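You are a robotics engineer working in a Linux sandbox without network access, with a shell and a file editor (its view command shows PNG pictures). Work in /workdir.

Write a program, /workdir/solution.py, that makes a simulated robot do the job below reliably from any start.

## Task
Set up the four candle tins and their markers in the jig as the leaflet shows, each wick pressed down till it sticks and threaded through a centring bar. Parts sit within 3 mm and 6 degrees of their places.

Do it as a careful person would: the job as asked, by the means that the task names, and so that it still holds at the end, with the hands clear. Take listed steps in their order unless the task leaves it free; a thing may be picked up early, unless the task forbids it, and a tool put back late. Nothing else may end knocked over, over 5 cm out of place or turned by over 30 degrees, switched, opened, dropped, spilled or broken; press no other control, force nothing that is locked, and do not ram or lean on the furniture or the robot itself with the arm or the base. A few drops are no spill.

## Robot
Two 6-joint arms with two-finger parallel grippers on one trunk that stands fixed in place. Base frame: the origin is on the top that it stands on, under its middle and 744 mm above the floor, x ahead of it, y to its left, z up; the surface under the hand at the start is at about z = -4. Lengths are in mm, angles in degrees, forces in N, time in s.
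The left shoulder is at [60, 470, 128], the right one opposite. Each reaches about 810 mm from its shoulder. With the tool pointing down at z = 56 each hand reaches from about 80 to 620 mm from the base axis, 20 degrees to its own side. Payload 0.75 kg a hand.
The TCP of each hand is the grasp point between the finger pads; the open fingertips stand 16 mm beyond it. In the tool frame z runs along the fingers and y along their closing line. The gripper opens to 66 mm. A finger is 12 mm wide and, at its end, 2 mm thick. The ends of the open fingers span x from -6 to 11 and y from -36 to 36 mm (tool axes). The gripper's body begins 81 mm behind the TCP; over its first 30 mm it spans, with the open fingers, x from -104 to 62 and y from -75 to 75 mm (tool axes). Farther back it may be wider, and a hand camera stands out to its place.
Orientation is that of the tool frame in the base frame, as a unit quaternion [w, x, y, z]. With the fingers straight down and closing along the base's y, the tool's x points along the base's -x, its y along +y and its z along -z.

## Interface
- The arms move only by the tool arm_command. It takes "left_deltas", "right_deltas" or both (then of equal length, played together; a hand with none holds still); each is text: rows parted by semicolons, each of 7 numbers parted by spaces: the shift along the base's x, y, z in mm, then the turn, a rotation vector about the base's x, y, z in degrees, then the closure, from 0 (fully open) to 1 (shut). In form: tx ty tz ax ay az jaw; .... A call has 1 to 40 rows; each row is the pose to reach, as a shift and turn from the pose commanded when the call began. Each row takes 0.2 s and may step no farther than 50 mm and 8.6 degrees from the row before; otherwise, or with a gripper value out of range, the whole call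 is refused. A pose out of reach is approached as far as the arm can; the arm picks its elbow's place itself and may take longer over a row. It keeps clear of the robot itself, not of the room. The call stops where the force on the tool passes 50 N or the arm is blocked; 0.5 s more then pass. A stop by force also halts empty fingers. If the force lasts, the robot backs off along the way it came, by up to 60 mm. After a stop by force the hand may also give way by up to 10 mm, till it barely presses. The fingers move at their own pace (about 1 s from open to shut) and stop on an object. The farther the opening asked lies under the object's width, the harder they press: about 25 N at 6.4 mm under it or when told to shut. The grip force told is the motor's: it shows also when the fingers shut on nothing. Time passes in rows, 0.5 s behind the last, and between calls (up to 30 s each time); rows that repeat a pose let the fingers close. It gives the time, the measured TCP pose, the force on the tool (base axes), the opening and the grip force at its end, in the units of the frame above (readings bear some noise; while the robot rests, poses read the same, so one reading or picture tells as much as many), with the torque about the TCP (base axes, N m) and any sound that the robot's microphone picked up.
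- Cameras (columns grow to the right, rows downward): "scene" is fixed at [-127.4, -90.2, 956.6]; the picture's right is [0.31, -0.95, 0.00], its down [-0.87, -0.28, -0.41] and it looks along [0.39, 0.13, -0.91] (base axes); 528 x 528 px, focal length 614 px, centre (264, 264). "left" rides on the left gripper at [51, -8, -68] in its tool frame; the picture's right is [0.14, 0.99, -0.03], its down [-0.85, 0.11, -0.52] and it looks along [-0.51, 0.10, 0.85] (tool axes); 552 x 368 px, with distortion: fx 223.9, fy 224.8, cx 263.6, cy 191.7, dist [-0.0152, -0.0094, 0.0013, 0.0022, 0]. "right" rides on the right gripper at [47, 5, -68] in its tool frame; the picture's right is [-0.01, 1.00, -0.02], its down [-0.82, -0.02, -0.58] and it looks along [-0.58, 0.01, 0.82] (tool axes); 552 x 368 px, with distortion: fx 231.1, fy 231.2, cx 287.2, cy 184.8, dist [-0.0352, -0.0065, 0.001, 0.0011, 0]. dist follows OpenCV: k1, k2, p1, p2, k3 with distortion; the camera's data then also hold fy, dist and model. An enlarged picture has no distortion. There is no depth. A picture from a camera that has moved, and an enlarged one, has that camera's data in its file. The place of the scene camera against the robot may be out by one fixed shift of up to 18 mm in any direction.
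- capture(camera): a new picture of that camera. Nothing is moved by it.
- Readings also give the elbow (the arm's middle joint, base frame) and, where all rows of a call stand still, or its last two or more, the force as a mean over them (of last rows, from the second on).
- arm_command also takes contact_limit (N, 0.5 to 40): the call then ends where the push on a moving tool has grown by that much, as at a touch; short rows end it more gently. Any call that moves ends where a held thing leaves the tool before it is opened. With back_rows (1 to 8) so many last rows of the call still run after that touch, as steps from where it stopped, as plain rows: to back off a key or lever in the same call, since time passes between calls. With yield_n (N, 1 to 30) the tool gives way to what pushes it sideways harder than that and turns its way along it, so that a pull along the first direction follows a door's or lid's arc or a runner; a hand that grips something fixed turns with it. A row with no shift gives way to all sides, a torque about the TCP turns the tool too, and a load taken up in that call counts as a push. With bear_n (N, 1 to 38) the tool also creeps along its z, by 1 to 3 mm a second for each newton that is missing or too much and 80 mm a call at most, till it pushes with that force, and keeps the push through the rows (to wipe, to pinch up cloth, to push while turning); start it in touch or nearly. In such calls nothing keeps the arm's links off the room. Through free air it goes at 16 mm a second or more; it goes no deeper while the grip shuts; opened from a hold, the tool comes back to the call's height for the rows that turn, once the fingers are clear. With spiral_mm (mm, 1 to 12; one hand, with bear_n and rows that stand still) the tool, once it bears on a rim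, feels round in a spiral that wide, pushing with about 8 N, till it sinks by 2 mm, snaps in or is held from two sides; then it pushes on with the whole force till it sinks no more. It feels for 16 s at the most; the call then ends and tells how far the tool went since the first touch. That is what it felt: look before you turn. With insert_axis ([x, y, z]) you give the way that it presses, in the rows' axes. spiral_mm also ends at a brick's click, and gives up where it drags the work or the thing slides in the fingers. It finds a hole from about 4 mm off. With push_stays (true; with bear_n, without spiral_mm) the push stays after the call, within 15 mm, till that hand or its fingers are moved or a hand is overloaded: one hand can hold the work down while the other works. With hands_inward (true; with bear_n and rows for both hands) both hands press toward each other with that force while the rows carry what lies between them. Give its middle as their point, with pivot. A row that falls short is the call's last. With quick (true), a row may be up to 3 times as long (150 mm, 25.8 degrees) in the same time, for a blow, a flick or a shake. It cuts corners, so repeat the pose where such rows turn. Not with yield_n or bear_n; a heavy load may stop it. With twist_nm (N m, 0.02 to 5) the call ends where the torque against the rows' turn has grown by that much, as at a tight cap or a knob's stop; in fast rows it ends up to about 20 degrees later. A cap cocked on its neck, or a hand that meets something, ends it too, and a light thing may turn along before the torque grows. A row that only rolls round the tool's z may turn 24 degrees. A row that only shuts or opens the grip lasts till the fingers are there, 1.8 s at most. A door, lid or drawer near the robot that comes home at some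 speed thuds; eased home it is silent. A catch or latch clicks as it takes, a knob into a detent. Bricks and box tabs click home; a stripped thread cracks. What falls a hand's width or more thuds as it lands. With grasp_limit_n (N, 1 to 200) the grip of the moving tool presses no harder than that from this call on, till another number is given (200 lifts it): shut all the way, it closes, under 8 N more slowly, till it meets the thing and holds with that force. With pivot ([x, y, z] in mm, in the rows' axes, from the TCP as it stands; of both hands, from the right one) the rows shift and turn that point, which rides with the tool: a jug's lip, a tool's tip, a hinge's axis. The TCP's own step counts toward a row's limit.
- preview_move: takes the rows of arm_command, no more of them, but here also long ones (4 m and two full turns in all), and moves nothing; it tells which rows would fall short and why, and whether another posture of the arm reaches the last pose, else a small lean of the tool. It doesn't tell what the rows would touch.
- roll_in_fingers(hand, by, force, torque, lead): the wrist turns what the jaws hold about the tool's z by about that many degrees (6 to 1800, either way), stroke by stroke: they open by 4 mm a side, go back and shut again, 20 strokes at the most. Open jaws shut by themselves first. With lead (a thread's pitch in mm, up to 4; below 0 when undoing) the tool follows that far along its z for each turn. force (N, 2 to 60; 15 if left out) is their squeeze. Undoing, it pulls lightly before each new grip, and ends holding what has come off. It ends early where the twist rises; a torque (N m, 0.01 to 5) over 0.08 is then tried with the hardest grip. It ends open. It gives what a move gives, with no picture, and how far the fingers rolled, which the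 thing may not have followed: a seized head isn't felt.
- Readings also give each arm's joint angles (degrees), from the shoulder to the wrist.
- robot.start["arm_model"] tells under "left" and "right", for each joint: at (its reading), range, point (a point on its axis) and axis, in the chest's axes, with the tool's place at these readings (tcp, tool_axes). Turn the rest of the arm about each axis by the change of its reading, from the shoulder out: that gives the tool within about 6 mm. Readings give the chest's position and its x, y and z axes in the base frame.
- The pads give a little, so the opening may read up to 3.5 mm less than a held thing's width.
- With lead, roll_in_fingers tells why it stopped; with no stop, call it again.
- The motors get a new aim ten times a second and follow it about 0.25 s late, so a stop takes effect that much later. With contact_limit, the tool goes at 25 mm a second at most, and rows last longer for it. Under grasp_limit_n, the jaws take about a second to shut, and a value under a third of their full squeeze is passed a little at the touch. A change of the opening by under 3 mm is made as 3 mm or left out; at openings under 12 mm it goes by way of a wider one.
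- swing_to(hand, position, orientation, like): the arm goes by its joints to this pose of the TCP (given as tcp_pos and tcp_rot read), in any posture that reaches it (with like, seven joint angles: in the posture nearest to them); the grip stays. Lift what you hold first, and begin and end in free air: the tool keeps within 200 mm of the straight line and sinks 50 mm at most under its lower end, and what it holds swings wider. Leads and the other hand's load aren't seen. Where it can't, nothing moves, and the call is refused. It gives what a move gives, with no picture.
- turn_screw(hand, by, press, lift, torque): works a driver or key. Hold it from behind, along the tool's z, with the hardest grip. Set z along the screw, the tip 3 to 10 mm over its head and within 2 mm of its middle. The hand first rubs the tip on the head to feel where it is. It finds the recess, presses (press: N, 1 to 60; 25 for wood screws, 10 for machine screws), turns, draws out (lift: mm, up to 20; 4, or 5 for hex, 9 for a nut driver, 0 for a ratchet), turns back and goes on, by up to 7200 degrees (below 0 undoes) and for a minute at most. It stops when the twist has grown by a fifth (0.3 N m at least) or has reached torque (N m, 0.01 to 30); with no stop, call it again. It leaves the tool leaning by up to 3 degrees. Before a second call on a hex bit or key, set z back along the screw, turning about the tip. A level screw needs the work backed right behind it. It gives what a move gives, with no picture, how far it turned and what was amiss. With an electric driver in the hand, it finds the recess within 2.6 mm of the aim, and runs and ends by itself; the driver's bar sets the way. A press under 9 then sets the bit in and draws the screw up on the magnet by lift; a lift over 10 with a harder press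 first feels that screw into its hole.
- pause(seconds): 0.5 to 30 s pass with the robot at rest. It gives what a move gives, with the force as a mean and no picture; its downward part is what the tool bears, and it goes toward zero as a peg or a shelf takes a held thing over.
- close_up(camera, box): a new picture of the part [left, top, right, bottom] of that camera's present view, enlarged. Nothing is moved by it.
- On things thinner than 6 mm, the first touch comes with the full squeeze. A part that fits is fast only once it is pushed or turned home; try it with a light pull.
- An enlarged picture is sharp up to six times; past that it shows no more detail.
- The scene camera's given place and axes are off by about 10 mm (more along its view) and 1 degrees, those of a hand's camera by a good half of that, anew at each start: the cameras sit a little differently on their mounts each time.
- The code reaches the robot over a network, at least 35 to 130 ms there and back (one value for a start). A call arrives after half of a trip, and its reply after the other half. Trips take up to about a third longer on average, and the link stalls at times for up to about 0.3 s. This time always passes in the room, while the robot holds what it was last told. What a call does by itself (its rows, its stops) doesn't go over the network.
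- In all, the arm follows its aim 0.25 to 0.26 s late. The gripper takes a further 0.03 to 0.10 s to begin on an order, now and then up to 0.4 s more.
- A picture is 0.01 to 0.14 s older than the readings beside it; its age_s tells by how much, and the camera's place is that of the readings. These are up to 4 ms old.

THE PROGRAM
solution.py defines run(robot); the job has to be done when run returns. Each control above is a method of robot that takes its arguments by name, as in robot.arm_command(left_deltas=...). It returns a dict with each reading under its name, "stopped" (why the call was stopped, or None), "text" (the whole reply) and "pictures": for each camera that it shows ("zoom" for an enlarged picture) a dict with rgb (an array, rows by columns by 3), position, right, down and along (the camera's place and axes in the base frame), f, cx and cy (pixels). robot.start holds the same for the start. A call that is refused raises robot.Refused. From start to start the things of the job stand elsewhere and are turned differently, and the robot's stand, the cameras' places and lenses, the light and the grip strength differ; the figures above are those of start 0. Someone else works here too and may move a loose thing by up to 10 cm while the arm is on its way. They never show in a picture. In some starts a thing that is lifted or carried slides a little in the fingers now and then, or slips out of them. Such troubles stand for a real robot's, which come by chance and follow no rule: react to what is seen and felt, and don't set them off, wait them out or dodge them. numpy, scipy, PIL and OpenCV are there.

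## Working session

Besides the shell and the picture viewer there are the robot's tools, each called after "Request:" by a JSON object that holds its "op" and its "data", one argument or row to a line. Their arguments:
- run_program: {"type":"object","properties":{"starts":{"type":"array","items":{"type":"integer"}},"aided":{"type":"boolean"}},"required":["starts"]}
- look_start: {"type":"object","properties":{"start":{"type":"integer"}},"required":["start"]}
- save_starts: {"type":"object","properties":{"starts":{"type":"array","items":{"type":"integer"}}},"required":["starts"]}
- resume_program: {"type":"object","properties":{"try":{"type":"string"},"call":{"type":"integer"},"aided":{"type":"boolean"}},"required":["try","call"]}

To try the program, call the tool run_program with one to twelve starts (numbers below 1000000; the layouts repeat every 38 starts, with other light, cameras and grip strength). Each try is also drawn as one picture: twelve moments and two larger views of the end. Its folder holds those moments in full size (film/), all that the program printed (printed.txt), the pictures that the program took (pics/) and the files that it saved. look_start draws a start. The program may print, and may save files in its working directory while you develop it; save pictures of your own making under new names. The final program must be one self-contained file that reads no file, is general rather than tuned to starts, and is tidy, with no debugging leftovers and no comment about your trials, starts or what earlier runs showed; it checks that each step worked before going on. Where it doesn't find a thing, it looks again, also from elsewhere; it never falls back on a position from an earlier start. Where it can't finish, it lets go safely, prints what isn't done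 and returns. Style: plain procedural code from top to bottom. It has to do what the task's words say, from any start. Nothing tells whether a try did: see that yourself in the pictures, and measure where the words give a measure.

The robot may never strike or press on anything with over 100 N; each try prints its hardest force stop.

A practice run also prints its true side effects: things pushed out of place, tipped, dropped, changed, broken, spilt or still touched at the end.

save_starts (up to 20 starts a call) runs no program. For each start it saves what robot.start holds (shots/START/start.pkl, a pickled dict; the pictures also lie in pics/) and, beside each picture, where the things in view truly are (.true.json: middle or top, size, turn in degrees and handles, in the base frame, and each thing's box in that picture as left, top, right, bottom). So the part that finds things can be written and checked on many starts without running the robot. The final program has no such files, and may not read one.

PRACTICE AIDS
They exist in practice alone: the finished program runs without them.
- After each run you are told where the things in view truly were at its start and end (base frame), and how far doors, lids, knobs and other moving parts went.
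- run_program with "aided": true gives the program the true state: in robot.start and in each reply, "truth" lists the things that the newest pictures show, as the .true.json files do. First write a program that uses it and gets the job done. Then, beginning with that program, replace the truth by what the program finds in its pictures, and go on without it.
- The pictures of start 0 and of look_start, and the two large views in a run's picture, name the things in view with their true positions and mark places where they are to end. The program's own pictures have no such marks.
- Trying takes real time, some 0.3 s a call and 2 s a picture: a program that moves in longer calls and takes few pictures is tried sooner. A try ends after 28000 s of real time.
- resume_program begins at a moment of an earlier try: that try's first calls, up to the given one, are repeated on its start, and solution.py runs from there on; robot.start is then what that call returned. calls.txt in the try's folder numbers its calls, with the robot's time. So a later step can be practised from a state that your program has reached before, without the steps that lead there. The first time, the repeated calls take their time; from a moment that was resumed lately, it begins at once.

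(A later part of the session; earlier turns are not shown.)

```bash
cd /workdir && cat build.sh && wc -l src/*.py && cat src/75_find.py
```

```text
#!/bin/sh
cd /workdir
python3 - "$@" <<'P'
import glob,sys
open('solution.py','w').write('\n\n\n'.join(open(f).read().strip('\n') for f in sorted(glob.glob('src/*.py'))+sys.argv[1:])+'\n')
P
   83 src/10_geometry.py
  189 src/20_arm.py
   47 src/30_camera.py
  131 src/35_solids.py
  143 src/40_shapes.py
  149 src/50_fit.py
   92 src/60_travel.py
  123 src/70_calib.py
  239 src/75_find.py
  120 src/80_plan.py
  214 src/85_handle.py
  129 src/90_job.py
 1659 total
# ---------------------------------------------------------------- finding the things on the table

# For each sort of part: how many there are, the weights of log red, green and blue in which it stands out
# from what lies round it, and its width and length. The last word of a sort is its kind.
SORTS = {
    "gold tin": (2, (0.7, 0, -0.7), 56, 56),
    "black tin": (2, (0.7, -1.8, 0.5), 56, 56),
    "purple marker": (1, (0.3, -1, 0.7), 22, 30),
    "yellow marker": (1, (0, 0.8, -0.8), 22, 30),
    "bar": (4, (1.4, -1.55, 0), 20, 72),
    "wick": (4, (0.8, 0.5, -0.4), 3, 76),
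}
# How far a rough match may be off, along and about the thing's own axes.
LEEWAY = {"tin": (4, 4, 4, 10, 10, 0.1), "marker": (4, 4, 4, 12, 12, 0.1), "wick": (4, 4, 4, 6, 6, 0.1),
          "bar": (4, 4, 4, 14, 7, 7), "board": (10, 10, 1, 0.3, 0.3, 4), "leaflet": (10, 10, 1, 0.3, 0.3, 3)}
# For things that are sought by their outlines from afar: how many there are, the orientations and heights to
# try, the width of a cell, the step within it, and the share of the edges that has to be met.
SWEEPS = {
    "leaflet": (1, turn("z", np.arange(-18, 19, 3)), 0, 170, 10, 0.5),
    "board": (2, turn("z", np.arange(0, 180, 5)), BOARD_HEIGHT, 170, 10, 0.55),
    "standing tin": (4, np.eye(4), (21, 39), 40, 4, 0.42),
    "standing wick": (4, np.eye(4), (38, 55, 68), 40, 3, 0.38),
    "lying wick": (4, turn("z", np.arange(0, 360, 10)) @ turn("y", 94.6), (4, 22, 34), 40, 3, 0.5),
}
GOOD_SHARE = 0.47   # the same share, from close by
# The middles of the tiles in which the table is pictured, and of the cells in which it is searched.
TILES = [(150, 130), (420, 130), (420, 390), (150, 390), (150, -110), (420, -110), (420, -350), (150, -350)]
WHOLE_TABLE = box(np.arange(20, 600, 40), np.arange(-460, 550, 40), 0)
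FAR_SIDE, BOTH_SIDES = box((415, 585), (-120, 50, 220), 0), box((235, 405), (-290, -120, 220, 390), 0)


def things(*sorts):
    return [thing for thing in WORLD["things"] if thing["sort"] in sorts or thing["kind"] in sorts]


def loose(*sorts):
    return [thing for thing in things(*sorts) if "seat" not in thing]


def missing(sort):
    return len(things(sort)) < SORTS[sort][0]


def forget(thing):
    WORLD["things"] = [other for other in WORLD["things"] if other is not thing]


def warmth_of(kind, pose, views):
    """How much more red, or for a marker green, than blue a part shows, as a log ratio."""
    points = carry(pose, lathe((20, 10), (12, 0), (20, -10)) if kind == "tin" else lathe((6, 12), (6, 0)))
    colours = np.concatenate([sample(view["rgb"], project(view, points))[
        inside(view, project(view, points)) & ~screened(view, points)] for view in views] + [[(1, 1, 1)]])
    red, green, blue = np.log(colours.T + 3)
    return np.percentile((red if kind == "tin" else green) - blue, 70)


def is_cord(pose, views):
    """Any straight edge suits a wick's shape, so much of it has to show, and more still if it isn't pale."""
    line, screens = carry(pose, box(0, 0, np.arange(-24, 35, 4))), surroundings()
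    values = [sample(contrast(view, "wick"), project(view, line))[~screened(view, line, screens)] for view in views]
    pale = sum(np.sum(value > 0.4) > max(0.6 * len(value), 3) for value in values) >= 2
    return agreement("wick", pose, shift([0]), views, 0.8, screens)[0] > (27 if pale else 42)


def sort_tins():
    """Once all tins are known, the gold ones are the warmer ones, whatever the light."""
    if len(things("tin")) == 4:
        golds = 2 - len(things("gold tin")) + len(loose("gold tin"))
        for rank, tin in enumerate(sorted(loose("tin"), key=lambda tin: -tin["warmth"])):
            tin["sort"] = "gold tin" if rank < golds else "black tin"


def is_free(kind, poses):
    """Whether a thing could be there without being in another, or being one that is known already."""
    solids = standing_solids("jig" if kind == "board" else "board", "leaflet", kind) + fixed_solids()[:1]
    core = solid(box(*[(-1, 1)] * 3))
    return (gaps(thing_solids(kind, poses), solids) > -6) & (gaps([(core, poses)], standing_solids(kind)) > 0)


def note(kind, pose, views):
    """Adds a thing that has been found to the world, if the find is sound."""
    if not is_free(kind, pose[None])[0] or kind == "wick" and not is_cord(pose, views):
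        return None
    thing = dict(kind=kind, sort=kind, pose=pose, warmth=warmth_of(kind, pose, views))
    if kind == "tin":
        thing["sort"] = "gold tin" if thing["warmth"] > 0.5 else "black tin"
    if kind == "marker":
        thing["sort"] = "yellow marker" if thing["warmth"] > 0.3 else "purple marker"
    WORLD["things"].append(thing)
    sort_tins()
    return thing


def ranked(kind, finds, views, screens):
    """The finds, by how well they suit the views. A tin's bottom looks like its rim, so upside down counts less."""
    poses = np.reshape([pose for pose, _ in finds], (-1, 4, 4))
    merits = np.ravel([agreement(kind, pose, shift([0]), views, 0.8, screens) for pose in poses])
    merits -= 14 * len(views) * (kind == "tin") * (poses[:, 2, 2] < -0.5)
    return [finds[index] for index in np.lexsort([-merits, ~is_free(kind, poses)])]


def sweep(what, views, places):
    """Seeks things by their outlines in square cells round the places, till none is missing. Gives the new ones."""
    kind, (count, turns, heights, cell, step, least_share) = what.split()[-1], SWEEPS[what]
    known = len(things(kind))
    if known >= count or len(places) == 0:
        return []
    steps, screens = np.arange(-cell / 2, cell / 2, step), surroundings()
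    moves = shift(*box(steps, steps, np.multiply(heights, WORLD["scale"])).T)
    poses = (shift(*places.T[:2], WORLD["table"])[:, None] @ turns).reshape(-1, 4, 4)
    merits = np.array([agreement(kind, pose, inv(pose) @ moves @ pose, views, step - 1, stride=2) for pose in poses])
    poses = (moves[merits.argmax(1)] @ poses)[np.argsort(-merits.max(1))]
    poses = poses[is_free(kind, shift(z=15) @ poses)][:40]
    finds = [track(kind, pose, views, LEEWAY[kind], screens) for pose in poses]
    for pose, share in ranked(kind, finds, views, screens):
        if share > least_share and len(things(kind)) < count:
            note(kind, pose, views)
    return things(kind)[known:]


def attitudes(kind):
    """Orientations spread over all the ways in which a part may lie."""
    if kind == "bar":
        poses = [turn("z", yaw) @ turn("y", pitch) @ turn("x", roll) for yaw in range(0, 180, 12)
                 for pitch in (-26, -13, 0, 13, 26) for roll in (-90, -25, 0, 25, 90, 180)]
        return np.r_[poses, turn("z", np.arange(0, 360, 20)) @ turn("y", 90)]
    step = {"tin": 18, "marker": 22.5, "wick": 10}[kind]
    tilts = np.arange(0, 121 if kind == "wick" else 181, step)
    return np.array([turn("z", yaw) @ turn("y", tilt) for tilt in tilts
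                     for yaw in np.linspace(0, 360, int(360 / step * np.sin(np.radians(tilt))) + 1, False)])


def identify(kind, place, views):
    """Seeks a part near a place, whichever way it lies, and notes it. The best match is also tried flipped and flat."""
    screens = surroundings()
    views = [view for view in views if inside(view, project(view, place), 15) and not screened(view, place[None])[0]]
    views = sorted(views, key=lambda view: norm(view["pose"][:3, 3] - place) / view["f"])[:5]
    if len(views) < 2:
        return None
    moves = box(*[np.arange(-32, 33, 4)] * 3)
    moves = moves[norm(moves / {"bar": (22, 15, 15), "wick": (15, 15, 34)}.get(kind, 17), axis=1) < 1]
    rough = rough_matches(kind, views, shift(*place) @ attitudes(kind), shift(*moves.T), 4)
    rough = rough[np.argsort(~is_free(kind, shift(z=3) @ rough), kind="stable")[:14]]
    finds = [track(kind, pose, views, LEEWAY[kind], screens) for pose in rough]
    pose, _ = ranked(kind, finds, views, screens)[0]
    twins = pose @ turn("x", [0, 90, 180, 270] if kind == "bar" else [0, 180, 180])
    for pose in np.r_[twins, rough_matches(kind, views, twins, shift(*moves.T / 2), 3)]:
        finds.append(track(kind, pose, views, LEEWAY[kind], screens))
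    pose, _ = ranked(kind, finds, views, screens)[0]
    flat = pose @ to_pose(np.r_[0, 0, 0, np.degrees(np.cross(pose[2, :3].round(), pose[2, :3]))])
    finds.append(track(kind, flat, views, (3, 3, 3, 1, 1, 1), screens))
    pose, share = ranked(kind, finds, views, screens)[0]
    return note(kind, pose, views) if share > GOOD_SHARE else None


def contrast(view, sort):
    """How much each pixel stands out in the way that this sort of part does, from 0 to 1; nan where it can't tell."""
    _, weights, width, _ = SORTS[sort]
    image = cv2.GaussianBlur(np.log(view["rgb"] + 5) @ np.float32(weights), (0, 0), 1)
    size = int((2 * width + 8) * view["f"] / (1.2 * view["pose"][2, 3])) + 3
    image = cv2.morphologyEx(image, cv2.MORPH_TOPHAT, np.ones((size, size), np.uint8))
    image = np.clip(cv2.dilate(image - np.median(image), None) / 0.4, 0, 1)
    image[covered(view, fixed_solids()[1:3] + standing_solids("leaflet"))] = np.nan
    return image


def hunt(sort, views, middle, radius):
    """Takes a close look wherever the views agree on the colour of a sort of part, till none is missing."""
    if not missing(sort):
        return
    _, _, width, length = SORTS[sort]
    steps = np.array([3, 3, 4] if sort == "wick" else [5, 5, 5])
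    low = np.r_[np.maximum(middle[:2] - radius, (-80, -540)), WORLD["table"] + 3]
    high = np.r_[np.minimum(middle[:2] + radius, (660, 560)), WORLD["table"] + 80]
    places = np.stack(np.meshgrid(*map(np.arange, low, high, steps), indexing="ij"), -1)
    total, seen = np.zeros((2,) + places.shape[:3], np.float32)
    for view in views:
        pixels = project(view, places)
        shown = inside(view, pixels)
        values = sample(np.log(contrast(view, sort) + 0.1), pixels[shown])
        total[shown] += np.nan_to_num(values)
        seen[shown] += np.isfinite(values)
    votes = np.maximum(np.exp((total - 1) / (seen + 0.5)) - 0.25, 0) * (seen > 1)
    votes = np.maximum(votes - 1.5 * gaussian_filter(votes, (0.9 * width + 6) / steps * [1, 1, 0]), 0)
    known, failed = (surroundings() if sort == "wick" else standing_solids(*LEEWAY, "jig") + fixed_solids()), 0
    while missing(sort) and failed < 8:
        for body, pose in known:
            near = (votes > 0) & (norm(places - carry(pose, body["middle"]), axis=-1) < body["radius"] + 20)
            gap = beyond(body, carry(inv(pose), places[near])).max(1)
            votes[near] *= gap > 1 if body["radius"] > 100 else np.clip((gap - 4) / min(width, 16), 0, 1)
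        blurred = gaussian_filter(votes, np.array([length / 4, length / 4, width / 5 + 2]) / steps, mode="constant")
        if blurred.max() <= 0:
            break
        place = places[np.unravel_index(blurred.argmax(), votes.shape)]
        found = identify(sort.split()[-1], place, look_round(place, 65, 3))
        known = thing_solids(found["kind"], found["pose"]) if found else []
        if not found:
            votes[norm(places - place, axis=-1) < length / 2] = 0
            failed += 1


def examine(part):
    """Takes a close look at a part. Gives it as it lies now, or None if it isn't there."""
    views = look_round(part["pose"][:3, 3], 65, 3)
    forget(part)
    return identify(part["kind"], part["pose"][:3, 3], views)


def find_parts(views, middle, radius):
    """Seeks the missing parts round a place: tins and wicks by their outlines, then all by their colours."""
    cells = WHOLE_TABLE[norm((WHOLE_TABLE - middle)[:, :2], axis=1) < radius]
    for what in ("standing tin", "standing wick", "lying wick"):
        for part in sweep(what, views, cells):
            examine(part)
    for sort in SORTS:
        hunt(sort, views, middle, radius)


def survey():
    """Looks over the whole table and finds anew what lies outside the jig. True if nothing is missing."""
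    views = [view for x, y in TILES for view in look_round(np.array([x, y, WORLD["table"] + 25]), 150, 3, 320)]
    if not things("leaflet"):
        views += look_round(np.array([560, 50, WORLD["table"] + 60]), 300, 3, 380)
    for thing in loose("board", *SORTS):
        forget(thing)
    sweep("leaflet", views, FAR_SIDE)
    sweep("board", views, BOTH_SIDES)
    find_parts(views, np.zeros(3), 800)
    return len(things("leaflet", "board")) == 3 and not any(missing(sort) for sort in SORTS)


def seek(sort, place):
    """Looks for a part that has gone from a place: first round there, then everywhere."""
    place = np.r_[place[:2], WORLD["table"] + 25]
    find_parts(look_round(place, 150, 4, 300), place, 180)
    if missing(sort):
        survey()
```

```bash
cd /workdir && cat src/80_plan.py src/85_handle.py
```

```text
# ---------------------------------------------------------------- planning grips

PAD_X, FINGERTIP = 3.7, 16.0     # the middle of the fingers' ends in the tool frame
HOVER = 58.0                     # how far over a grip or a release the straight way down begins
# Where a part may be gripped: x and z of the spot, the closing line's turn about x, how far the
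# fingertips pass the spot, the part's width there, and how much worse that grip is than the best.
GRIP_SPOTS = {
    "tin": [(0, 10, 0, 5, 55, 0), (0, 0, 0, 5, 55, 1)],
    "marker": [(0, 9, 0, 5, 22, 0), (0, 6, 0, 2, 22, 1)],
    "wick": [(0, 27, 0, 6, 2.8, 0), (0, -8, 0, 0.5, 2.8, 3), (0, -20, 0, 1, 2.8, 3)],
    "bar": [(x, 0.5, 0, 1.5, 18, abs(x) / 16) for x in (0, -12, 12, -24, 24, -33, 33)]
           + [(x, 2.5, roll, 3, 11, 1) for x in (-32, 0, 32) for roll in (-90, 90)],
}
# How a part may be put down in between: tipped about an axis by an angle, and then turned within a span.
RESTS = {
    "tin": [("y", 0, 1), ("y", 90, 360)],
    "marker": [("y", 0, 1), ("y", 90, 360)],
    "wick": [("y", 0, 1), ("y", 94.6, 360)],
    "bar": [("y", 0, 180), ("y", 90, 360), ("x", 90, 360), ("x", 180, 180)],
}
REGRIP_COST = 12.0


def grips(kind):
    """The ways to hold a part: the tool's poses in the part's frame, the widths and the costs."""
    scale, found = WORLD["scale"], []
    for x, z, roll, depth, width, cost in GRIP_SPOTS[kind]:
        tools = (shift(x * scale, 0, z * scale) @ turn("x", roll) @ pointing(0, np.arange(-180, 180, 10))
                 @ shift(-PAD_X, 0, depth - FINGERTIP))
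        fitting = gaps(finger_solids(tools, width * scale + 1), thing_solids(kind, shift())) > 0
        found += [(tool, width * scale, cost) for tool in tools[fitting]]
    return map(np.array, zip(*found))


def spins(kind):
    """The turns that leave a part looking the same."""
    return turn("z", np.arange(0, 360, 180 if kind == "bar" else 10))


def backed(tools, distance):
    """The tool drawn back: upward, as far as that is square to the closing line."""
    closing = tools[..., :3, 1]
    return shift(*(distance * unit(UP - closing * closing[..., 2:])).T) @ tools


def tool_costs(hand, tools, widths, without=None):
    """How awkward it is to grip or release a part with each of these tool poses. Infinite where it can't be done."""
    shape, tools = tools.shape[:-2], tools.reshape(-1, 4, 4)
    openings = np.broadcast_to(widths, shape).ravel() + 5
    lean = angle_between(tools[:, :3, 2], -UP)
    costs = np.where(lean < 64, (lean / 30) ** 2 + 10 * tools[:, 2, 1] ** 2, np.inf)
    for distance, room in ((0, 8), (HOVER, 15), (20, 8)):
        left = np.flatnonzero(np.isfinite(costs))
        joints = joints_for(hand, backed(tools[left], distance))
        margin = joint_margin(joints)
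        costs[left] += np.where(margin > 1, np.maximum(1 - margin / 12, 0) ** 2, np.inf)
        left, joints = left[margin > 1], joints[margin > 1]
        free = clearance(hand, joints, openings[left], without=without)
        costs[left] += np.where(free > 0, 6 * np.maximum(1 - free / room, 0) ** 2, np.inf)
    return costs.reshape(shape)


def opening_for(hand, tool, width, without=None):
    """The opening that shares the room fairly between the fingers' inner and outer sides."""
    openings = np.minimum(width + np.arange(5, 16, 2), 66)
    free = clearance(hand, np.tile(joints_for(hand, tool), (len(openings), 1)), openings, without=without)
    return openings[np.argmin(np.exp((width - openings) / 4) + np.exp(-free / 2))]


def grip_costs(kind, poses, tools, widths, without=None):
    """The costs for each pose of a part, each hand, each grip and each spin."""
    tools = poses[:, None, None] @ spins(kind) @ tools[:, None]
    return np.stack([tool_costs(hand, tools, widths[:, None], without) for hand in HANDS], 1)


def rests(kind):
    """Poses in which a part may be put down for a new grip, at free spots of the table and the boards."""
    spots = box(np.arange(60, 520, 20), np.arange(-340, 341, 20), WORLD["table"])
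    for board in things("board"):
        upon = (abs(carry(inv(board["pose"]), spots)[:, :2]) < BOARD_HALF * WORLD["scale"] - 45).all(1)
        spots[upon, 2] = board["pose"][2, 3]
    room = gaps([(solid(lathe((42, 8), (42, 80))), shift(*spots.T))], fixed_solids()[1:] + standing_solids(), 50.0)
    chosen = []
    for index in np.argsort(abs(spots[:, 1]) - 3 * room):
        if room[index] > 4 and len(chosen) < 6 and all(norm(spots[index] - spot) > 130 for spot in chosen):
            chosen.append(spots[index])
    poses = np.concatenate([turn("z", np.arange(0, span, 30)) @ turn(axis, angle) for axis, angle, span in RESTS[kind]])
    poses[:, 2, 3] = -carry(poses, np.concatenate(CORNERS[kind]))[..., 2].min(1) * WORLD["scale"]
    return (shift(*np.reshape(chosen, (-1, 3)).T)[:, None] @ poses).reshape(-1, 4, 4)


def plan(parts, seat):
    """Chooses which of the parts to take toward a seat, and how, by way of new grips where that is needed.

    Gives the next move: the part, the hand, the part's pose in the tool frame (hold), the grip's width, the part's
    poses before and after, and whether that is the seat (final). Gives None if there's no way.
    """
    kind = parts[0]["kind"]
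    tools, widths, extras = grips(kind)
    taking = np.concatenate([grip_costs(kind, part["pose"][None], tools, widths, part) for part in parts])
    taking += extras[:, None]
    targets = seat[None]
    putting = onward = grip_costs(kind, targets, tools, widths)
    if (taking.min(3) + onward.min(3)).min() > 1.5 * REGRIP_COST:
        targets = np.r_[targets, rests(kind)]
        putting = np.r_[putting, grip_costs(kind, targets[1:], tools, widths)]
        remaining = np.r_[0, np.full(len(targets) - 1, np.inf)]
        for _ in range(4):
            onward = putting + remaining[:, None, None, None]
            remaining[1:] = REGRIP_COST + (putting[1:].min(3) + extras + onward.min((0, 3))).min((1, 2))
    total = taking + onward.min((0, 3))[..., None]
    if np.isinf(total.min()):
        return None
    part, hand, grip, spin = np.unravel_index(total.argmin(), total.shape)
    target, twist = np.unravel_index(onward[:, hand, grip].argmin(), onward[:, hand, grip].shape)
    return dict(part=parts[part], kind=kind, hand=HANDS[hand], hold=inv(tools[grip]), width=widths[grip],
                start=parts[part]["pose"] @ spins(kind)[spin], goal=targets[target] @ spins(kind)[twist],
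                final=target == 0)


# ---------------------------------------------------------------- taking and putting

ENTRY = {"tin": 15, "marker": 14, "wick": 6, "bar": 41}   # over its seat, where a part is about to touch


def holding(hand):
    return ARMS[hand]["width"] > 0.4


def is_at(kind, pose, goal, distance, angle):
    """Whether a part is near a goal, both in place and in the turn that matters for its kind."""
    twist = 90 - abs(90 - angle_between(pose[:3, 0], goal[:3, 0])) if kind == "bar" else 0
    return norm((pose - goal)[:3, 3]) < distance and max(angle_between(pose[:3, 2], goal[:3, 2]), twist) < angle


def settle(hand, tool, tolerance):
    """Steers the tool to a pose, asking a little less at each try. False if something is in the way."""
    for count in range(14):
        miss = norm((tool_pose(hand) - tool) @ [PAD_X, 0, 30, 1] * [1, 1, 0.5, 0])
        if miss < tolerance * 1.12 ** count or miss > 8 or not follow(hand, [joints_for(hand, tool)]):
            break
    return miss < 2.5


def take(move):
    """Picks a part up as planned. False, with the hand empty, if it isn't where it was or the grip is wrong."""
    hand, part, kind, width = (move[key] for key in ("hand", "part", "kind", "width"))
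    tool = move["start"] @ inv(move["hold"])
    park(OTHER[hand])
    opening = opening_for(hand, tool, width, part)
    set_grip(hand, opening)
    if not travel(hand, backed(tool, HOVER)):
        return False
    view = shoot(hand, part["pose"][:3, 3], 50)
    pose, share = fit(kind, part["pose"], [view], (3, 2, 1, 0.8), (0.3, 0.3, 0.3, 0.1, 0.1, 0.1), surroundings(part))
    if share < 0.4 or not is_at(kind, pose, part["pose"], 3, 3):
        return False
    tool = shift(*(pose - part["pose"])[:2, 3]) @ tool
    gripped = glide(hand, tool, learn=False) and settle(hand, tool, 0.9) and set_grip(hand, 0)
    gripped = gripped and holding(hand) and -4 < ARMS[hand]["width"] - width < 1.5 and not WORLD["stuck"]
    if gripped:
        x, _, z = carry(inv(tool_pose(hand)), tool[:3, 3])
        ARMS[hand]["held"] = dict(move, hold=shift(x, 0, z) @ move["hold"])
        forget(part)
    else:
        set_grip(hand, opening)
    glide(hand, backed(tool, HOVER), 16)
    return gripped


def jig_as_seen(hand):
    """The jig's pose as this hand's camera has it from where it is, or None if the jig isn't where it was."""
    loads = [placed for other in HANDS if ARMS[other]["held"]
             for placed in thing_solids(ARMS[other]["held"]["kind"], tool_pose(other) @ ARMS[other]["held"]["hold"])]
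    pose, share = fit("jig", WORLD["jig"], [shoot(hand, jig_corners(), 10)], (8, 5, 3, 2, 1, 1),
                      (2, 2, 1, 0.1, 0.1, 0.5), surroundings(things("jig")[0]) + loads)
    return pose if share > 0.5 else None


def move_jig(pose):
    """Notes a new pose for the jig and all that sits in it."""
    for thing in WORLD["things"]:
        if "seat" in thing or thing["kind"] == "jig":
            thing["pose"] = pose @ inv(WORLD["jig"]) @ thing["pose"]
    WORLD["jig"] = pose


def follow_jig(hand):
    """Looks for the jig round where it was."""
    old, views = WORLD["jig"], []
    for _ in range(4):
        face(hand, old[:3, 3], views, 330)
        views.append(shoot(hand, old[:3, 3], 250))
        pose = spot_jig(views[-1], old, 270, np.arange(-44, 45, 4), 0.3)
        if pose is not None:
            move_jig(level(pose, old[2, 3]))
            pose = jig_as_seen(hand)
            move_jig(old if pose is None else level(pose, old[2, 3]))
        if pose is not None:
            return


def screens_for(kind, part=None):
    """What may hide a part. A wick's tab is seen down in the pocket."""
    return surroundings(part, *things("jig") * (kind == "wick"))


def sight_held(hand, correction):
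    """Sees with both cameras how the part sits in the fingers. False if it isn't seen there.

    It can only slide between the pads, and is believed to have slid far only if that fits clearly better.
    """
    held, tool = ARMS[hand]["held"], tool_pose(hand)
    kind, pose, closing = held["kind"], tool @ held["hold"], abs(held["hold"][1, :3])
    own, other = (shoot(camera, pose[:3, 3], 32 if kind == "marker" else 48) for camera in (hand, OTHER[hand]))
    views = [dict(own, slack=0.3), dict(other, slack=0.7, pose=correction @ other["pose"])]
    leeway = LEEWAY[kind] * np.r_[1 - 0.9 * closing, 0.1 + 0.9 * closing]
    finds = [fit(kind, pose, views, (3, 2, 1.3, 1, 0.8), 0.35 * leeway + 0.05, screens_for(kind))]
    finds += [track(kind, pose, views, times * leeway, screens_for(kind)) for times in (1.5, 4)]
    pose, share = finds[np.argmax([share - 0.1 * rank for rank, (_, share) in enumerate(finds)])]
    if share > 0.4:
        held["hold"] = inv(tool) @ pose
    return share > 0.4


def press(hand):
    """Pushes a wick straight down, harder and harder, till its pad is heard to stick."""
    joints = ARMS[hand]["joints"]
    torque = np.degrees(levers(joints, carry(links(joints)[-1], [PAD_X, 0, 10]))) @ UP / -1000
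    for force in (4, 8, 13, 19, 26, 34):
        send(hand, [aim_for(hand, joints, np.clip(torque / 0.03, -1, 1)) + SAG * torque * force] * 6)
        if WORLD["stuck"]:
            break
    return WORLD["stuck"]


def ease_in(hand, tool, entry):
    """Lowers the part from where it's about to touch, stirring it a little if it catches. True if it went down."""
    for height in (entry - 9, -1.5) if entry > 9 else (-1.5,):
        aim = backed(tool, height)
        glide(hand, aim, 6, learn=False)
        for radius in (0.8, 1.6, None):
            if (tool_pose(hand) - aim)[2, 3] < (2 if height > 0 else 4.5):
                break
            if radius is None:
                return False
            ring = carry(turn("z", np.arange(0, 360, 40)), [radius, 0, 0])
            follow(hand, list(joints_for(hand, shift(*np.r_[ring, [[0, 0, 0]]].T) @ aim)), learn=False)
    return True


def lower(hand, goal, final, correction):
    """One try at bringing the held part down to its goal. True if it's there, None if this grip won't do."""
    held = ARMS[hand]["held"]
    entry = ENTRY[held["kind"]] if final else 6
    for height in (HOVER, entry):
        seen = holding(hand) and (sight_held(hand, correction) or not final)
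        tool = goal @ inv(held["hold"])
        joints = joints_for(hand, tool[None])
        if not seen or joint_margin(joints)[0] < -3 or clearance(hand, joints, held["width"])[0] < -2:
            return None
        if height == HOVER:
            glide(hand, backed(tool, HOVER))
            glide(hand, backed(tool, entry), learn=False)
    if not (settle(hand, backed(tool, entry), 0.5) and ease_in(hand, tool, entry)):
        return WORLD["stuck"]
    if final and held["kind"] == "wick":
        return press(hand)
    sight_held(hand, correction)
    return is_at(held["kind"], tool_pose(hand) @ held["hold"], goal, 3.5, 5)


def let_go(hand):
    """Opens the fingers and draws them back. Gives the part, noted where it was left."""
    held, tool = ARMS[hand]["held"], tool_pose(hand)
    ARMS[hand]["held"] = None
    set_grip(hand, opening_for(hand, tool, held["width"]))
    glide(hand, backed(tool, HOVER), 16)
    WORLD["things"].append({**held["part"], "pose": tool @ held["hold"], "set down": True})
    return WORLD["things"][-1]


def put(hand, goal, final):
    """Carries the held part to a goal and lowers it there, with the other hand's camera watching."""
    held, correction = ARMS[hand]["held"], np.eye(4)
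    if not (holding(hand) and travel(hand, backed(goal @ inv(held["hold"]), HOVER))):
        return False
    own_view = dict(pose=camera_pose(hand, tool_pose(hand)))
    face(OTHER[hand], goal[:3, 3] + 30 * UP, [own_view], 300, 58)
    if final:
        seen = [jig_as_seen(camera) for camera in (hand, OTHER[hand])]
        if all(pose is None or norm((pose - WORLD["jig"])[:2, 3]) > 5 for pose in seen):
            follow_jig(OTHER[hand])
            return False
        own, other = (WORLD["jig"] if pose is None else pose for pose in seen)
        goal, correction = own @ inv(WORLD["jig"]) @ goal, own @ inv(other)
    height = tool_pose(hand)[2, 3]
    for _ in range(4):
        outcome = lower(hand, goal, final, correction)
        if outcome:
            return True
        glide(hand, shift(z=height - tool_pose(hand)[2, 3]) @ tool_pose(hand))
        if outcome is None:
            break
    return False


def drag(part):
    """Slides a part that can't be gripped to where it can, with the shut fingers pressing on its top."""
    kind, pose = part["kind"], part["pose"]
    line = pose[:3, 3] + np.outer(np.arange(50), UP)
    top = line[hidden(line + 50 * UP, line, thing_solids(kind, pose)).sum()]
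    tools = pointing(np.arange(0, 360, 20)[:, None], np.array([-20, 0, 20, 40])).reshape(-1, 4, 4)
    tools = shift(*top) @ tools @ shift(-PAD_X, 0, -FINGERTIP)
    ways = shift(*carry(turn("z", np.arange(0, 360, 30) + WORLD["dice"].uniform(0, 30)), [32, 0, 0]).T)
    holds, widths, _ = grips(kind)
    ends = shift(*0.7 * ways[:, :3, 3].T) @ pose
    after = 10 * np.minimum(grip_costs(kind, ends, holds, widths, part), 30).mean((1, 2, 3))
    after += 30 * (gaps(thing_solids(kind, ways @ pose), surroundings(part)) < -2)
    costs = np.array([tool_costs(hand, tools, -5, part) + tool_costs(hand, ways[:, None] @ tools, -5, part)
                      for hand in HANDS])
    hand, way, tool = np.unravel_index(np.argmin(costs + after[:, None]), costs.shape)
    hand, way, end, tool = HANDS[hand], ways[way], ends[way], tools[tool]
    if np.isfinite(costs.min()) and travel(hand, backed(tool, HOVER)):
        set_grip(hand, 0)
        for aim in (backed(tool, -5), backed(way @ tool, -5), backed(way @ tool, HOVER)):
            glide(hand, aim, 8, learn=False)
        set_grip(hand, 66)
        part["pose"] = end
    return part
```

```bash
cd /workdir && cat src/90_job.py src/50_fit.py
```

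```text
# ---------------------------------------------------------------- the job

# The leaflet's steps: the sort of part for the jig's row at +y and for that at -y, the places, and the
# height of a part's middle over the jig's top.
STEPS = [("black tin", "gold tin", POCKETS, 8.7),
         ("wick", "wick", POCKETS, 28.7),
         ("bar", "bar", POCKETS, 33.0),
         ("purple marker", "yellow marker", HOLES, 7.5)]


def seats():
    """The sorts of part and their places in the jig's frame. Within a step, those far from the parts come first."""
    ordered = []
    for first, second, places, height in STEPS:
        step = [dict(sort=first if y > 0 else second, place=shift(*np.array([x, y, height]) * WORLD["scale"]))
                for x, y in places]
        supply = np.mean([part["pose"][:3, 3] for part in things(first, second, "jig")], 0)
        shoulder = ARMS[nearer_hand(supply)]["shoulder"]
        ordered += sorted(step, key=lambda seat: -norm(goal_of(seat)[:3, 3] - shoulder))
    return ordered


def goal_of(seat):
    return WORLD["jig"] @ seat["place"]


def open_seats():
    return [seat for seat in WORLD["seats"] if not any(thing.get("seat") is seat for thing in WORLD["things"])]


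def set_aside(hand):
    """Lowers the held part onto a free spot, or else back where it came from."""
    held = ARMS[hand]["held"]
    park(OTHER[hand])
    goals = (rests(held["kind"])[:, None] @ spins(held["kind"])).reshape(-1, 4, 4)
    costs = tool_costs(hand, goals @ inv(held["hold"]), held["width"])
    goals = [*goals[np.argsort(costs)[:min(3, np.isfinite(costs).sum())]], held["start"]]
    return any(put(hand, goal, False) for goal in goals)


def carry_out(move):
    """Takes a part and puts it down again. Gives it as it is thought to lie, or None if it slipped out."""
    hand, place = move["hand"], inv(WORLD["jig"]) @ move["goal"]
    if not take(move):
        return move["part"]
    if not any(put(hand, WORLD["jig"] @ place, move["final"]) for _ in range(2)):
        set_grip(hand, 0)
        if holding(hand):
            set_aside(hand)
    if holding(hand):
        return let_go(hand)
    ARMS[hand]["held"] = None
    set_grip(hand, 66)
    seek(move["part"]["sort"], tool_pose(hand)[:3, 3])
    return None


def sits_in(part, seat, views=None):
    """Looks whether a part sits in a seat, in these views or in new ones from close by."""
    kind, goal = part["kind"], goal_of(seat)
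    views = views or look_round(goal[:3, 3], 55, 3)
    pose, share = track(kind, goal, views, LEEWAY[kind], screens_for(kind, part))
    if share > GOOD_SHARE and is_at(kind, pose, goal, 3.5, 5):
        part["pose"] = pose
        return True
    return False


def over_jig(part):
    return (abs(carry(inv(WORLD["jig"]), part["pose"][:3, 3])[:2]) < JIG_HALF * WORLD["scale"]).all()


def fill(seat):
    """Brings a part into a seat, however many grips that takes. A part that lies loose on the jig comes first."""
    sort, WORLD["stuck"] = seat["sort"], False
    for attempt in range(12):
        if attempt in (4, 8) or not loose(sort):
            survey()
        parts = [part for part in loose(sort) if over_jig(part)] or loose(sort)
        if not parts:
            break
        park(*HANDS)
        move = plan(parts, goal_of(seat))
        moved = carry_out(move) if move else drag(parts[attempt % len(parts)])
        for part in loose(sort):
            near = is_at(part["kind"], part["pose"], goal_of(seat), 8, 12)
            if near and (part.get("set down") and sits_in(part, seat) or WORLD["stuck"]):
                part["seat"] = seat
                return True
        if moved and not examine(moved):
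            seek(sort, moved["pose"][:3, 3])
    return False


def review():
    """Looks over the jig. A part that is no longer in its seat counts as loose again; a wick has stuck for good."""
    follow_jig(nearer_hand(WORLD["jig"][:3, 3]))
    views = look_round(WORLD["jig"][:3, 3] + 20 * UP, 115, 4, 270)
    for part in [thing for thing in things("tin", "bar", "marker") if "seat" in thing]:
        if not (sits_in(part, part["seat"], views) or sits_in(part, part["seat"]) or sits_in(part, part["seat"])):
            if not examine(part):
                seek(part["sort"], part["pose"][:3, 3])


def run(robot):
    wake(robot)
    park(*HANDS)
    if not any(find_jig() and calibrate() for _ in range(3)):
        print("Nothing is done: the jig was not found.")
        return
    WORLD["things"].append(dict(kind="jig", sort="jig", pose=WORLD["jig"]))
    for _ in range(3):
        if survey():
            break
    WORLD["surveyed"] = True
    WORLD["seats"] = seats()
    for _ in range(3):
        for seat in open_seats():
            if not fill(seat):
                break
        review()
        if not open_seats():
            break
    park(*HANDS)
    for seat in open_seats():
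        x, y = seat["place"][:2, 3]
        print(f"Not done: the {seat['sort']} at x = {x:.0f}, y = {y:.0f} mm in the jig.")
# ---------------------------------------------------------------- fitting shapes to edges

def slopes(view, red_only):
    """The picture's gradient: of the red of lit wood, or of whichever colour changes most."""
    if ("slopes", red_only) not in view:
        image = view["rgb"] / 120 if red_only else np.log(view["rgb"] + 14)
        image = cv2.GaussianBlur(image, (0, 0), 0.7 if red_only else 1.0)
        both = np.stack([cv2.Sobel(image, -1, 1, 0), cv2.Sobel(image, -1, 0, 1)], -1) / 8
        channel = np.argmax(np.sum(both ** 2, -1), -1) * (not red_only)
        view["slopes", red_only] = np.take_along_axis(both, channel[..., None, None], 2)[:, :, 0]
    return view["slopes", red_only]


def screened(view, points, screens=()):
    """Which points the robot itself, or the solids in screens, hide from a view."""
    eye = view["pose"][:3, 3]
    return hidden(eye, points, view["screens"]) | hidden(eye, points + 3 * unit(eye - points), screens)


def seen_edges(kind, pose, view, screens):
    """The samples of a shape's edges that a view shows, past the fingers and the solids in screens.

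    Gives their places and normals in the shape's frame, and the picture's step for a mm along each normal.
    """
    eye = carry(inv(pose), view["pose"][:3, 3])
    edges = EDGES[kind](eye / scale_of(kind)) * scale_of(kind)
    if screens is not None:
        places = carry(pose, edges[:, 0])
        edges = edges[inside(view, project(view, places), 4) & ~screened(view, places, screens)]
    points = edges[:, 0]
    normals = unit(np.cross(edges[:, 1], points - eye))
    normals *= np.where(np.sum(normals * edges[:, 2], 1) < 0, -1, 1)[:, None]
    return points, normals, np.diff(project(view, carry(pose, [points, points + 0.1 * normals])), axis=0)[0] * 10


def match_edges(kind, pose, view, reach, screens):
    """Seeks the picture's edge across each sample of the shape's edges, up to reach mm away.

    Gives, in the shape's frame, the samples, their normals, how far off the edge lies (nan if none
    was found) and the size of a pixel there.
    """
    points, normals, across = seen_edges(kind, pose, view, screens)
    pixels = project(view, carry(pose, points))
    pixel = 1 / (norm(across, axis=1) + 1e-9)
    if len(points) == 0:
        return points, normals, pixel, pixel
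    limit = np.clip(reach / pixel, 2, 60)[:, None]
    steps = np.arange(-np.ceil(limit.max()) - 1, np.ceil(limit.max()) + 1.5)
    slope = sample(slopes(view, kind == "jig"), pixels[:, None] + unit(across)[:, None] * steps[:, None])
    fall = -np.einsum("nsk,nk->ns", slope, unit(across))
    askew = abs(np.einsum("nsk,nk->ns", slope, unit(across)[:, ::-1] * [1, -1]))[:, 1:-1]
    fall = fall if kind == "jig" else abs(fall)
    before, here, after = fall[:, :-2], fall[:, 1:-1], fall[:, 2:]
    peaks = (here >= before) & (here > after) & (here > 2 * askew) & (here > (0.05 if kind == "jig" else 0.018))
    merit = peaks * np.sqrt(abs(here)) * (1 - 0.6 * (steps[1:-1] / limit) ** 2) * (abs(steps[1:-1]) <= limit)
    best = np.arange(len(points)), merit.argmax(1)
    offset = steps[1:-1][best[1]] + 0.5 * (before - after)[best] / np.minimum((before - 2 * here + after)[best], -1e-9)
    return points, normals, np.where(merit[best] > 0, offset * pixel, np.nan), pixel


def fit(kind, pose, views, reaches, leeway=(50, 50, 50, 30, 30, 30), screens=(), expected=None):
    """Moves a shape onto its edges in the views. Gives its pose and the share of its edges that were met.

    The leeway tells how far it may lie from where it's expected, along and about its own axes. Each view
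    may also be shifted as a whole, by about its slack.
    """
    if not views:
        return pose, 0.0
    expected = pose if expected is None else expected
    prior = 1 / np.square(np.r_[leeway, np.repeat([view["slack"] for view in views], 3)])
    shifts = np.zeros((len(views), 3))
    for reach in reaches:
        matches = [match_edges(kind, pose @ shift(*by), view, reach, screens) for view, by in zip(views, shifts)]
        points, normals, offsets, pixel = map(np.concatenate, zip(*matches))
        found = np.isfinite(offsets)
        if found.sum() < 8:
            return pose, 0.0
        effect = np.c_[normals, np.radians(np.cross(points, normals)), block_diag(*[match[1] for match in matches])]
        effect, offsets, grain = effect[found], offsets[found], 0.5 * pixel[found] + (0.1 if kind == "jig" else 0.25)
        drift, step = np.r_[to_vector(inv(expected) @ pose), shifts.ravel()], 0 * prior
        for width in (1.0, 0.6, 0.4, 0.25, 0.25):
            weights = (1 + ((offsets - effect @ step) / np.maximum(width * reach, grain)) ** 2) ** -2
            weights = weights / np.maximum(2 * grain, 0.5 * reach) ** 2
            step = np.linalg.solve(effect.T @ (effect * weights[:, None]) + np.diag(prior),
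                                   effect.T @ (weights * offsets) - prior * drift)
        pose, shifts = pose @ to_pose(step[:6]), shifts + step[6:].reshape(-1, 3)
        share = np.sum(abs(offsets - effect @ step) < 1.4 * grain) / max(len(points), 20)
    return pose, share


def covered(view, screens=()):
    """Where the picture shows the hand's own fingers or one of the screens, or is at its border."""
    pixels = np.stack(np.meshgrid(*[np.arange(1.5, size, 4) for size in view["size"]]), -1)
    rays = np.c_[(pixels.reshape(-1, 2) - view["centre"]) / view["f"], np.ones(pixels.size // 2)]
    mask = np.uint8(screened(view, carry(view["pose"], 1000 * rays), screens)).reshape(pixels.shape[:2])
    mask = cv2.resize(cv2.dilate(mask, None), tuple(view["size"]), interpolation=cv2.INTER_NEAREST)
    return np.pad(mask[1:-1, 1:-1], 1, constant_values=1) > 0


def edge_distances(view):
    """For eight directions, how many quarter pixels away the nearest edge of that direction is. 255 is unknown."""
    if "distances" not in view:
        slope = slopes(view, False)
        grain = np.clip(cv2.medianBlur(np.uint8(np.minimum(norm(slope, axis=2), 0.2) * 1000), 41), 6, 22) / 1000
        edges = cv2.Canny(*np.int16(np.moveaxis(slope, -1, 0) / grain * 100), 200, 350, L2gradient=True) > 0
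        masks = [edges & ((heading(slope) - 22.5 * (way - 1)) % 180 <= 45) for way in range(8)]
        maps = [cv2.distanceTransform(np.uint8(~mask), cv2.DIST_L2, 3) for mask in masks]
        view["distances"] = np.uint8(np.where(covered(view), 255, np.minimum(np.array(maps), 63.5) * 4))
    return view["distances"]


def agreement(kind, pose, moves, views, tolerance, screens=None, stride=1):
    """For each small move of a shape, how many more of its edge samples lie near edges of the views than not."""
    total = np.zeros(len(moves))
    for view in views:
        if not inside(view, project(view, pose[:3, 3]), -250 if kind in ("board", "leaflet") else -40):
            continue
        points, _, across = (values[::stride] for values in seen_edges(kind, pose, view, screens))
        if len(points) == 0:
            continue
        worth = np.maximum(1 - (np.arange(256) / 4 / (1 + tolerance * norm(across, axis=1).mean())) ** 2, 0) - 0.45
        worth[255] = 0
        frames = np.float32(inv(view["pose"]) @ pose @ moves)[:, :3]
        x, y, depth = np.tensordot(frames, np.float32(np.insert(points, 3, 1, 1).T), 1).swapaxes(0, 1)
        zoom = view["f"] / np.maximum(depth, 1)
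        columns, rows = (np.clip(value * zoom + float(centre + 0.5), 0, float(size - 1)).astype(np.int32)
                         for value, centre, size in zip((x, y), view["centre"], view["size"]))
        ways = np.round(heading(across) / 22.5).astype(int) % 8
        total += worth[edge_distances(view)[ways, rows, columns]].sum(1)
    return total


def track(kind, pose, views, leeway, screens=()):
    """Finds a shape near a pose, by trying ever smaller moves. Gives its pose and the share of its edges met."""
    leeway, start = np.array(leeway, float), pose
    for part in (1, 0.7, 0.5, 0.35, 0.25, 0.15):
        moves = to_pose(np.r_[np.zeros((1, 6)), WORLD["dice"].normal(0, 0.6 * part * leeway, (250, 6))])
        drift = np.sum((to_vector(inv(start) @ pose @ moves) / leeway) ** 2, 1)
        merit = agreement(kind, pose, moves, views, max(0.8, 0.9 * part * leeway[:3].max()), screens)
        pose = pose @ moves[np.argmax(merit - 0.3 * drift)]
    return fit(kind, pose, views, np.array([1.3, 1, 0.8]) * max(1, leeway[:3].max() / 6), leeway, screens, start)


def rough_matches(kind, views, poses, moves, tolerance):
    """Each of the poses after the move that suits the views best, the best of them first."""
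    merits = np.array([agreement(kind, pose, moves, views, tolerance, stride=2) for pose in poses])
    return (poses @ moves[merits.argmax(1)])[np.argsort(-merits.max(1))]
```

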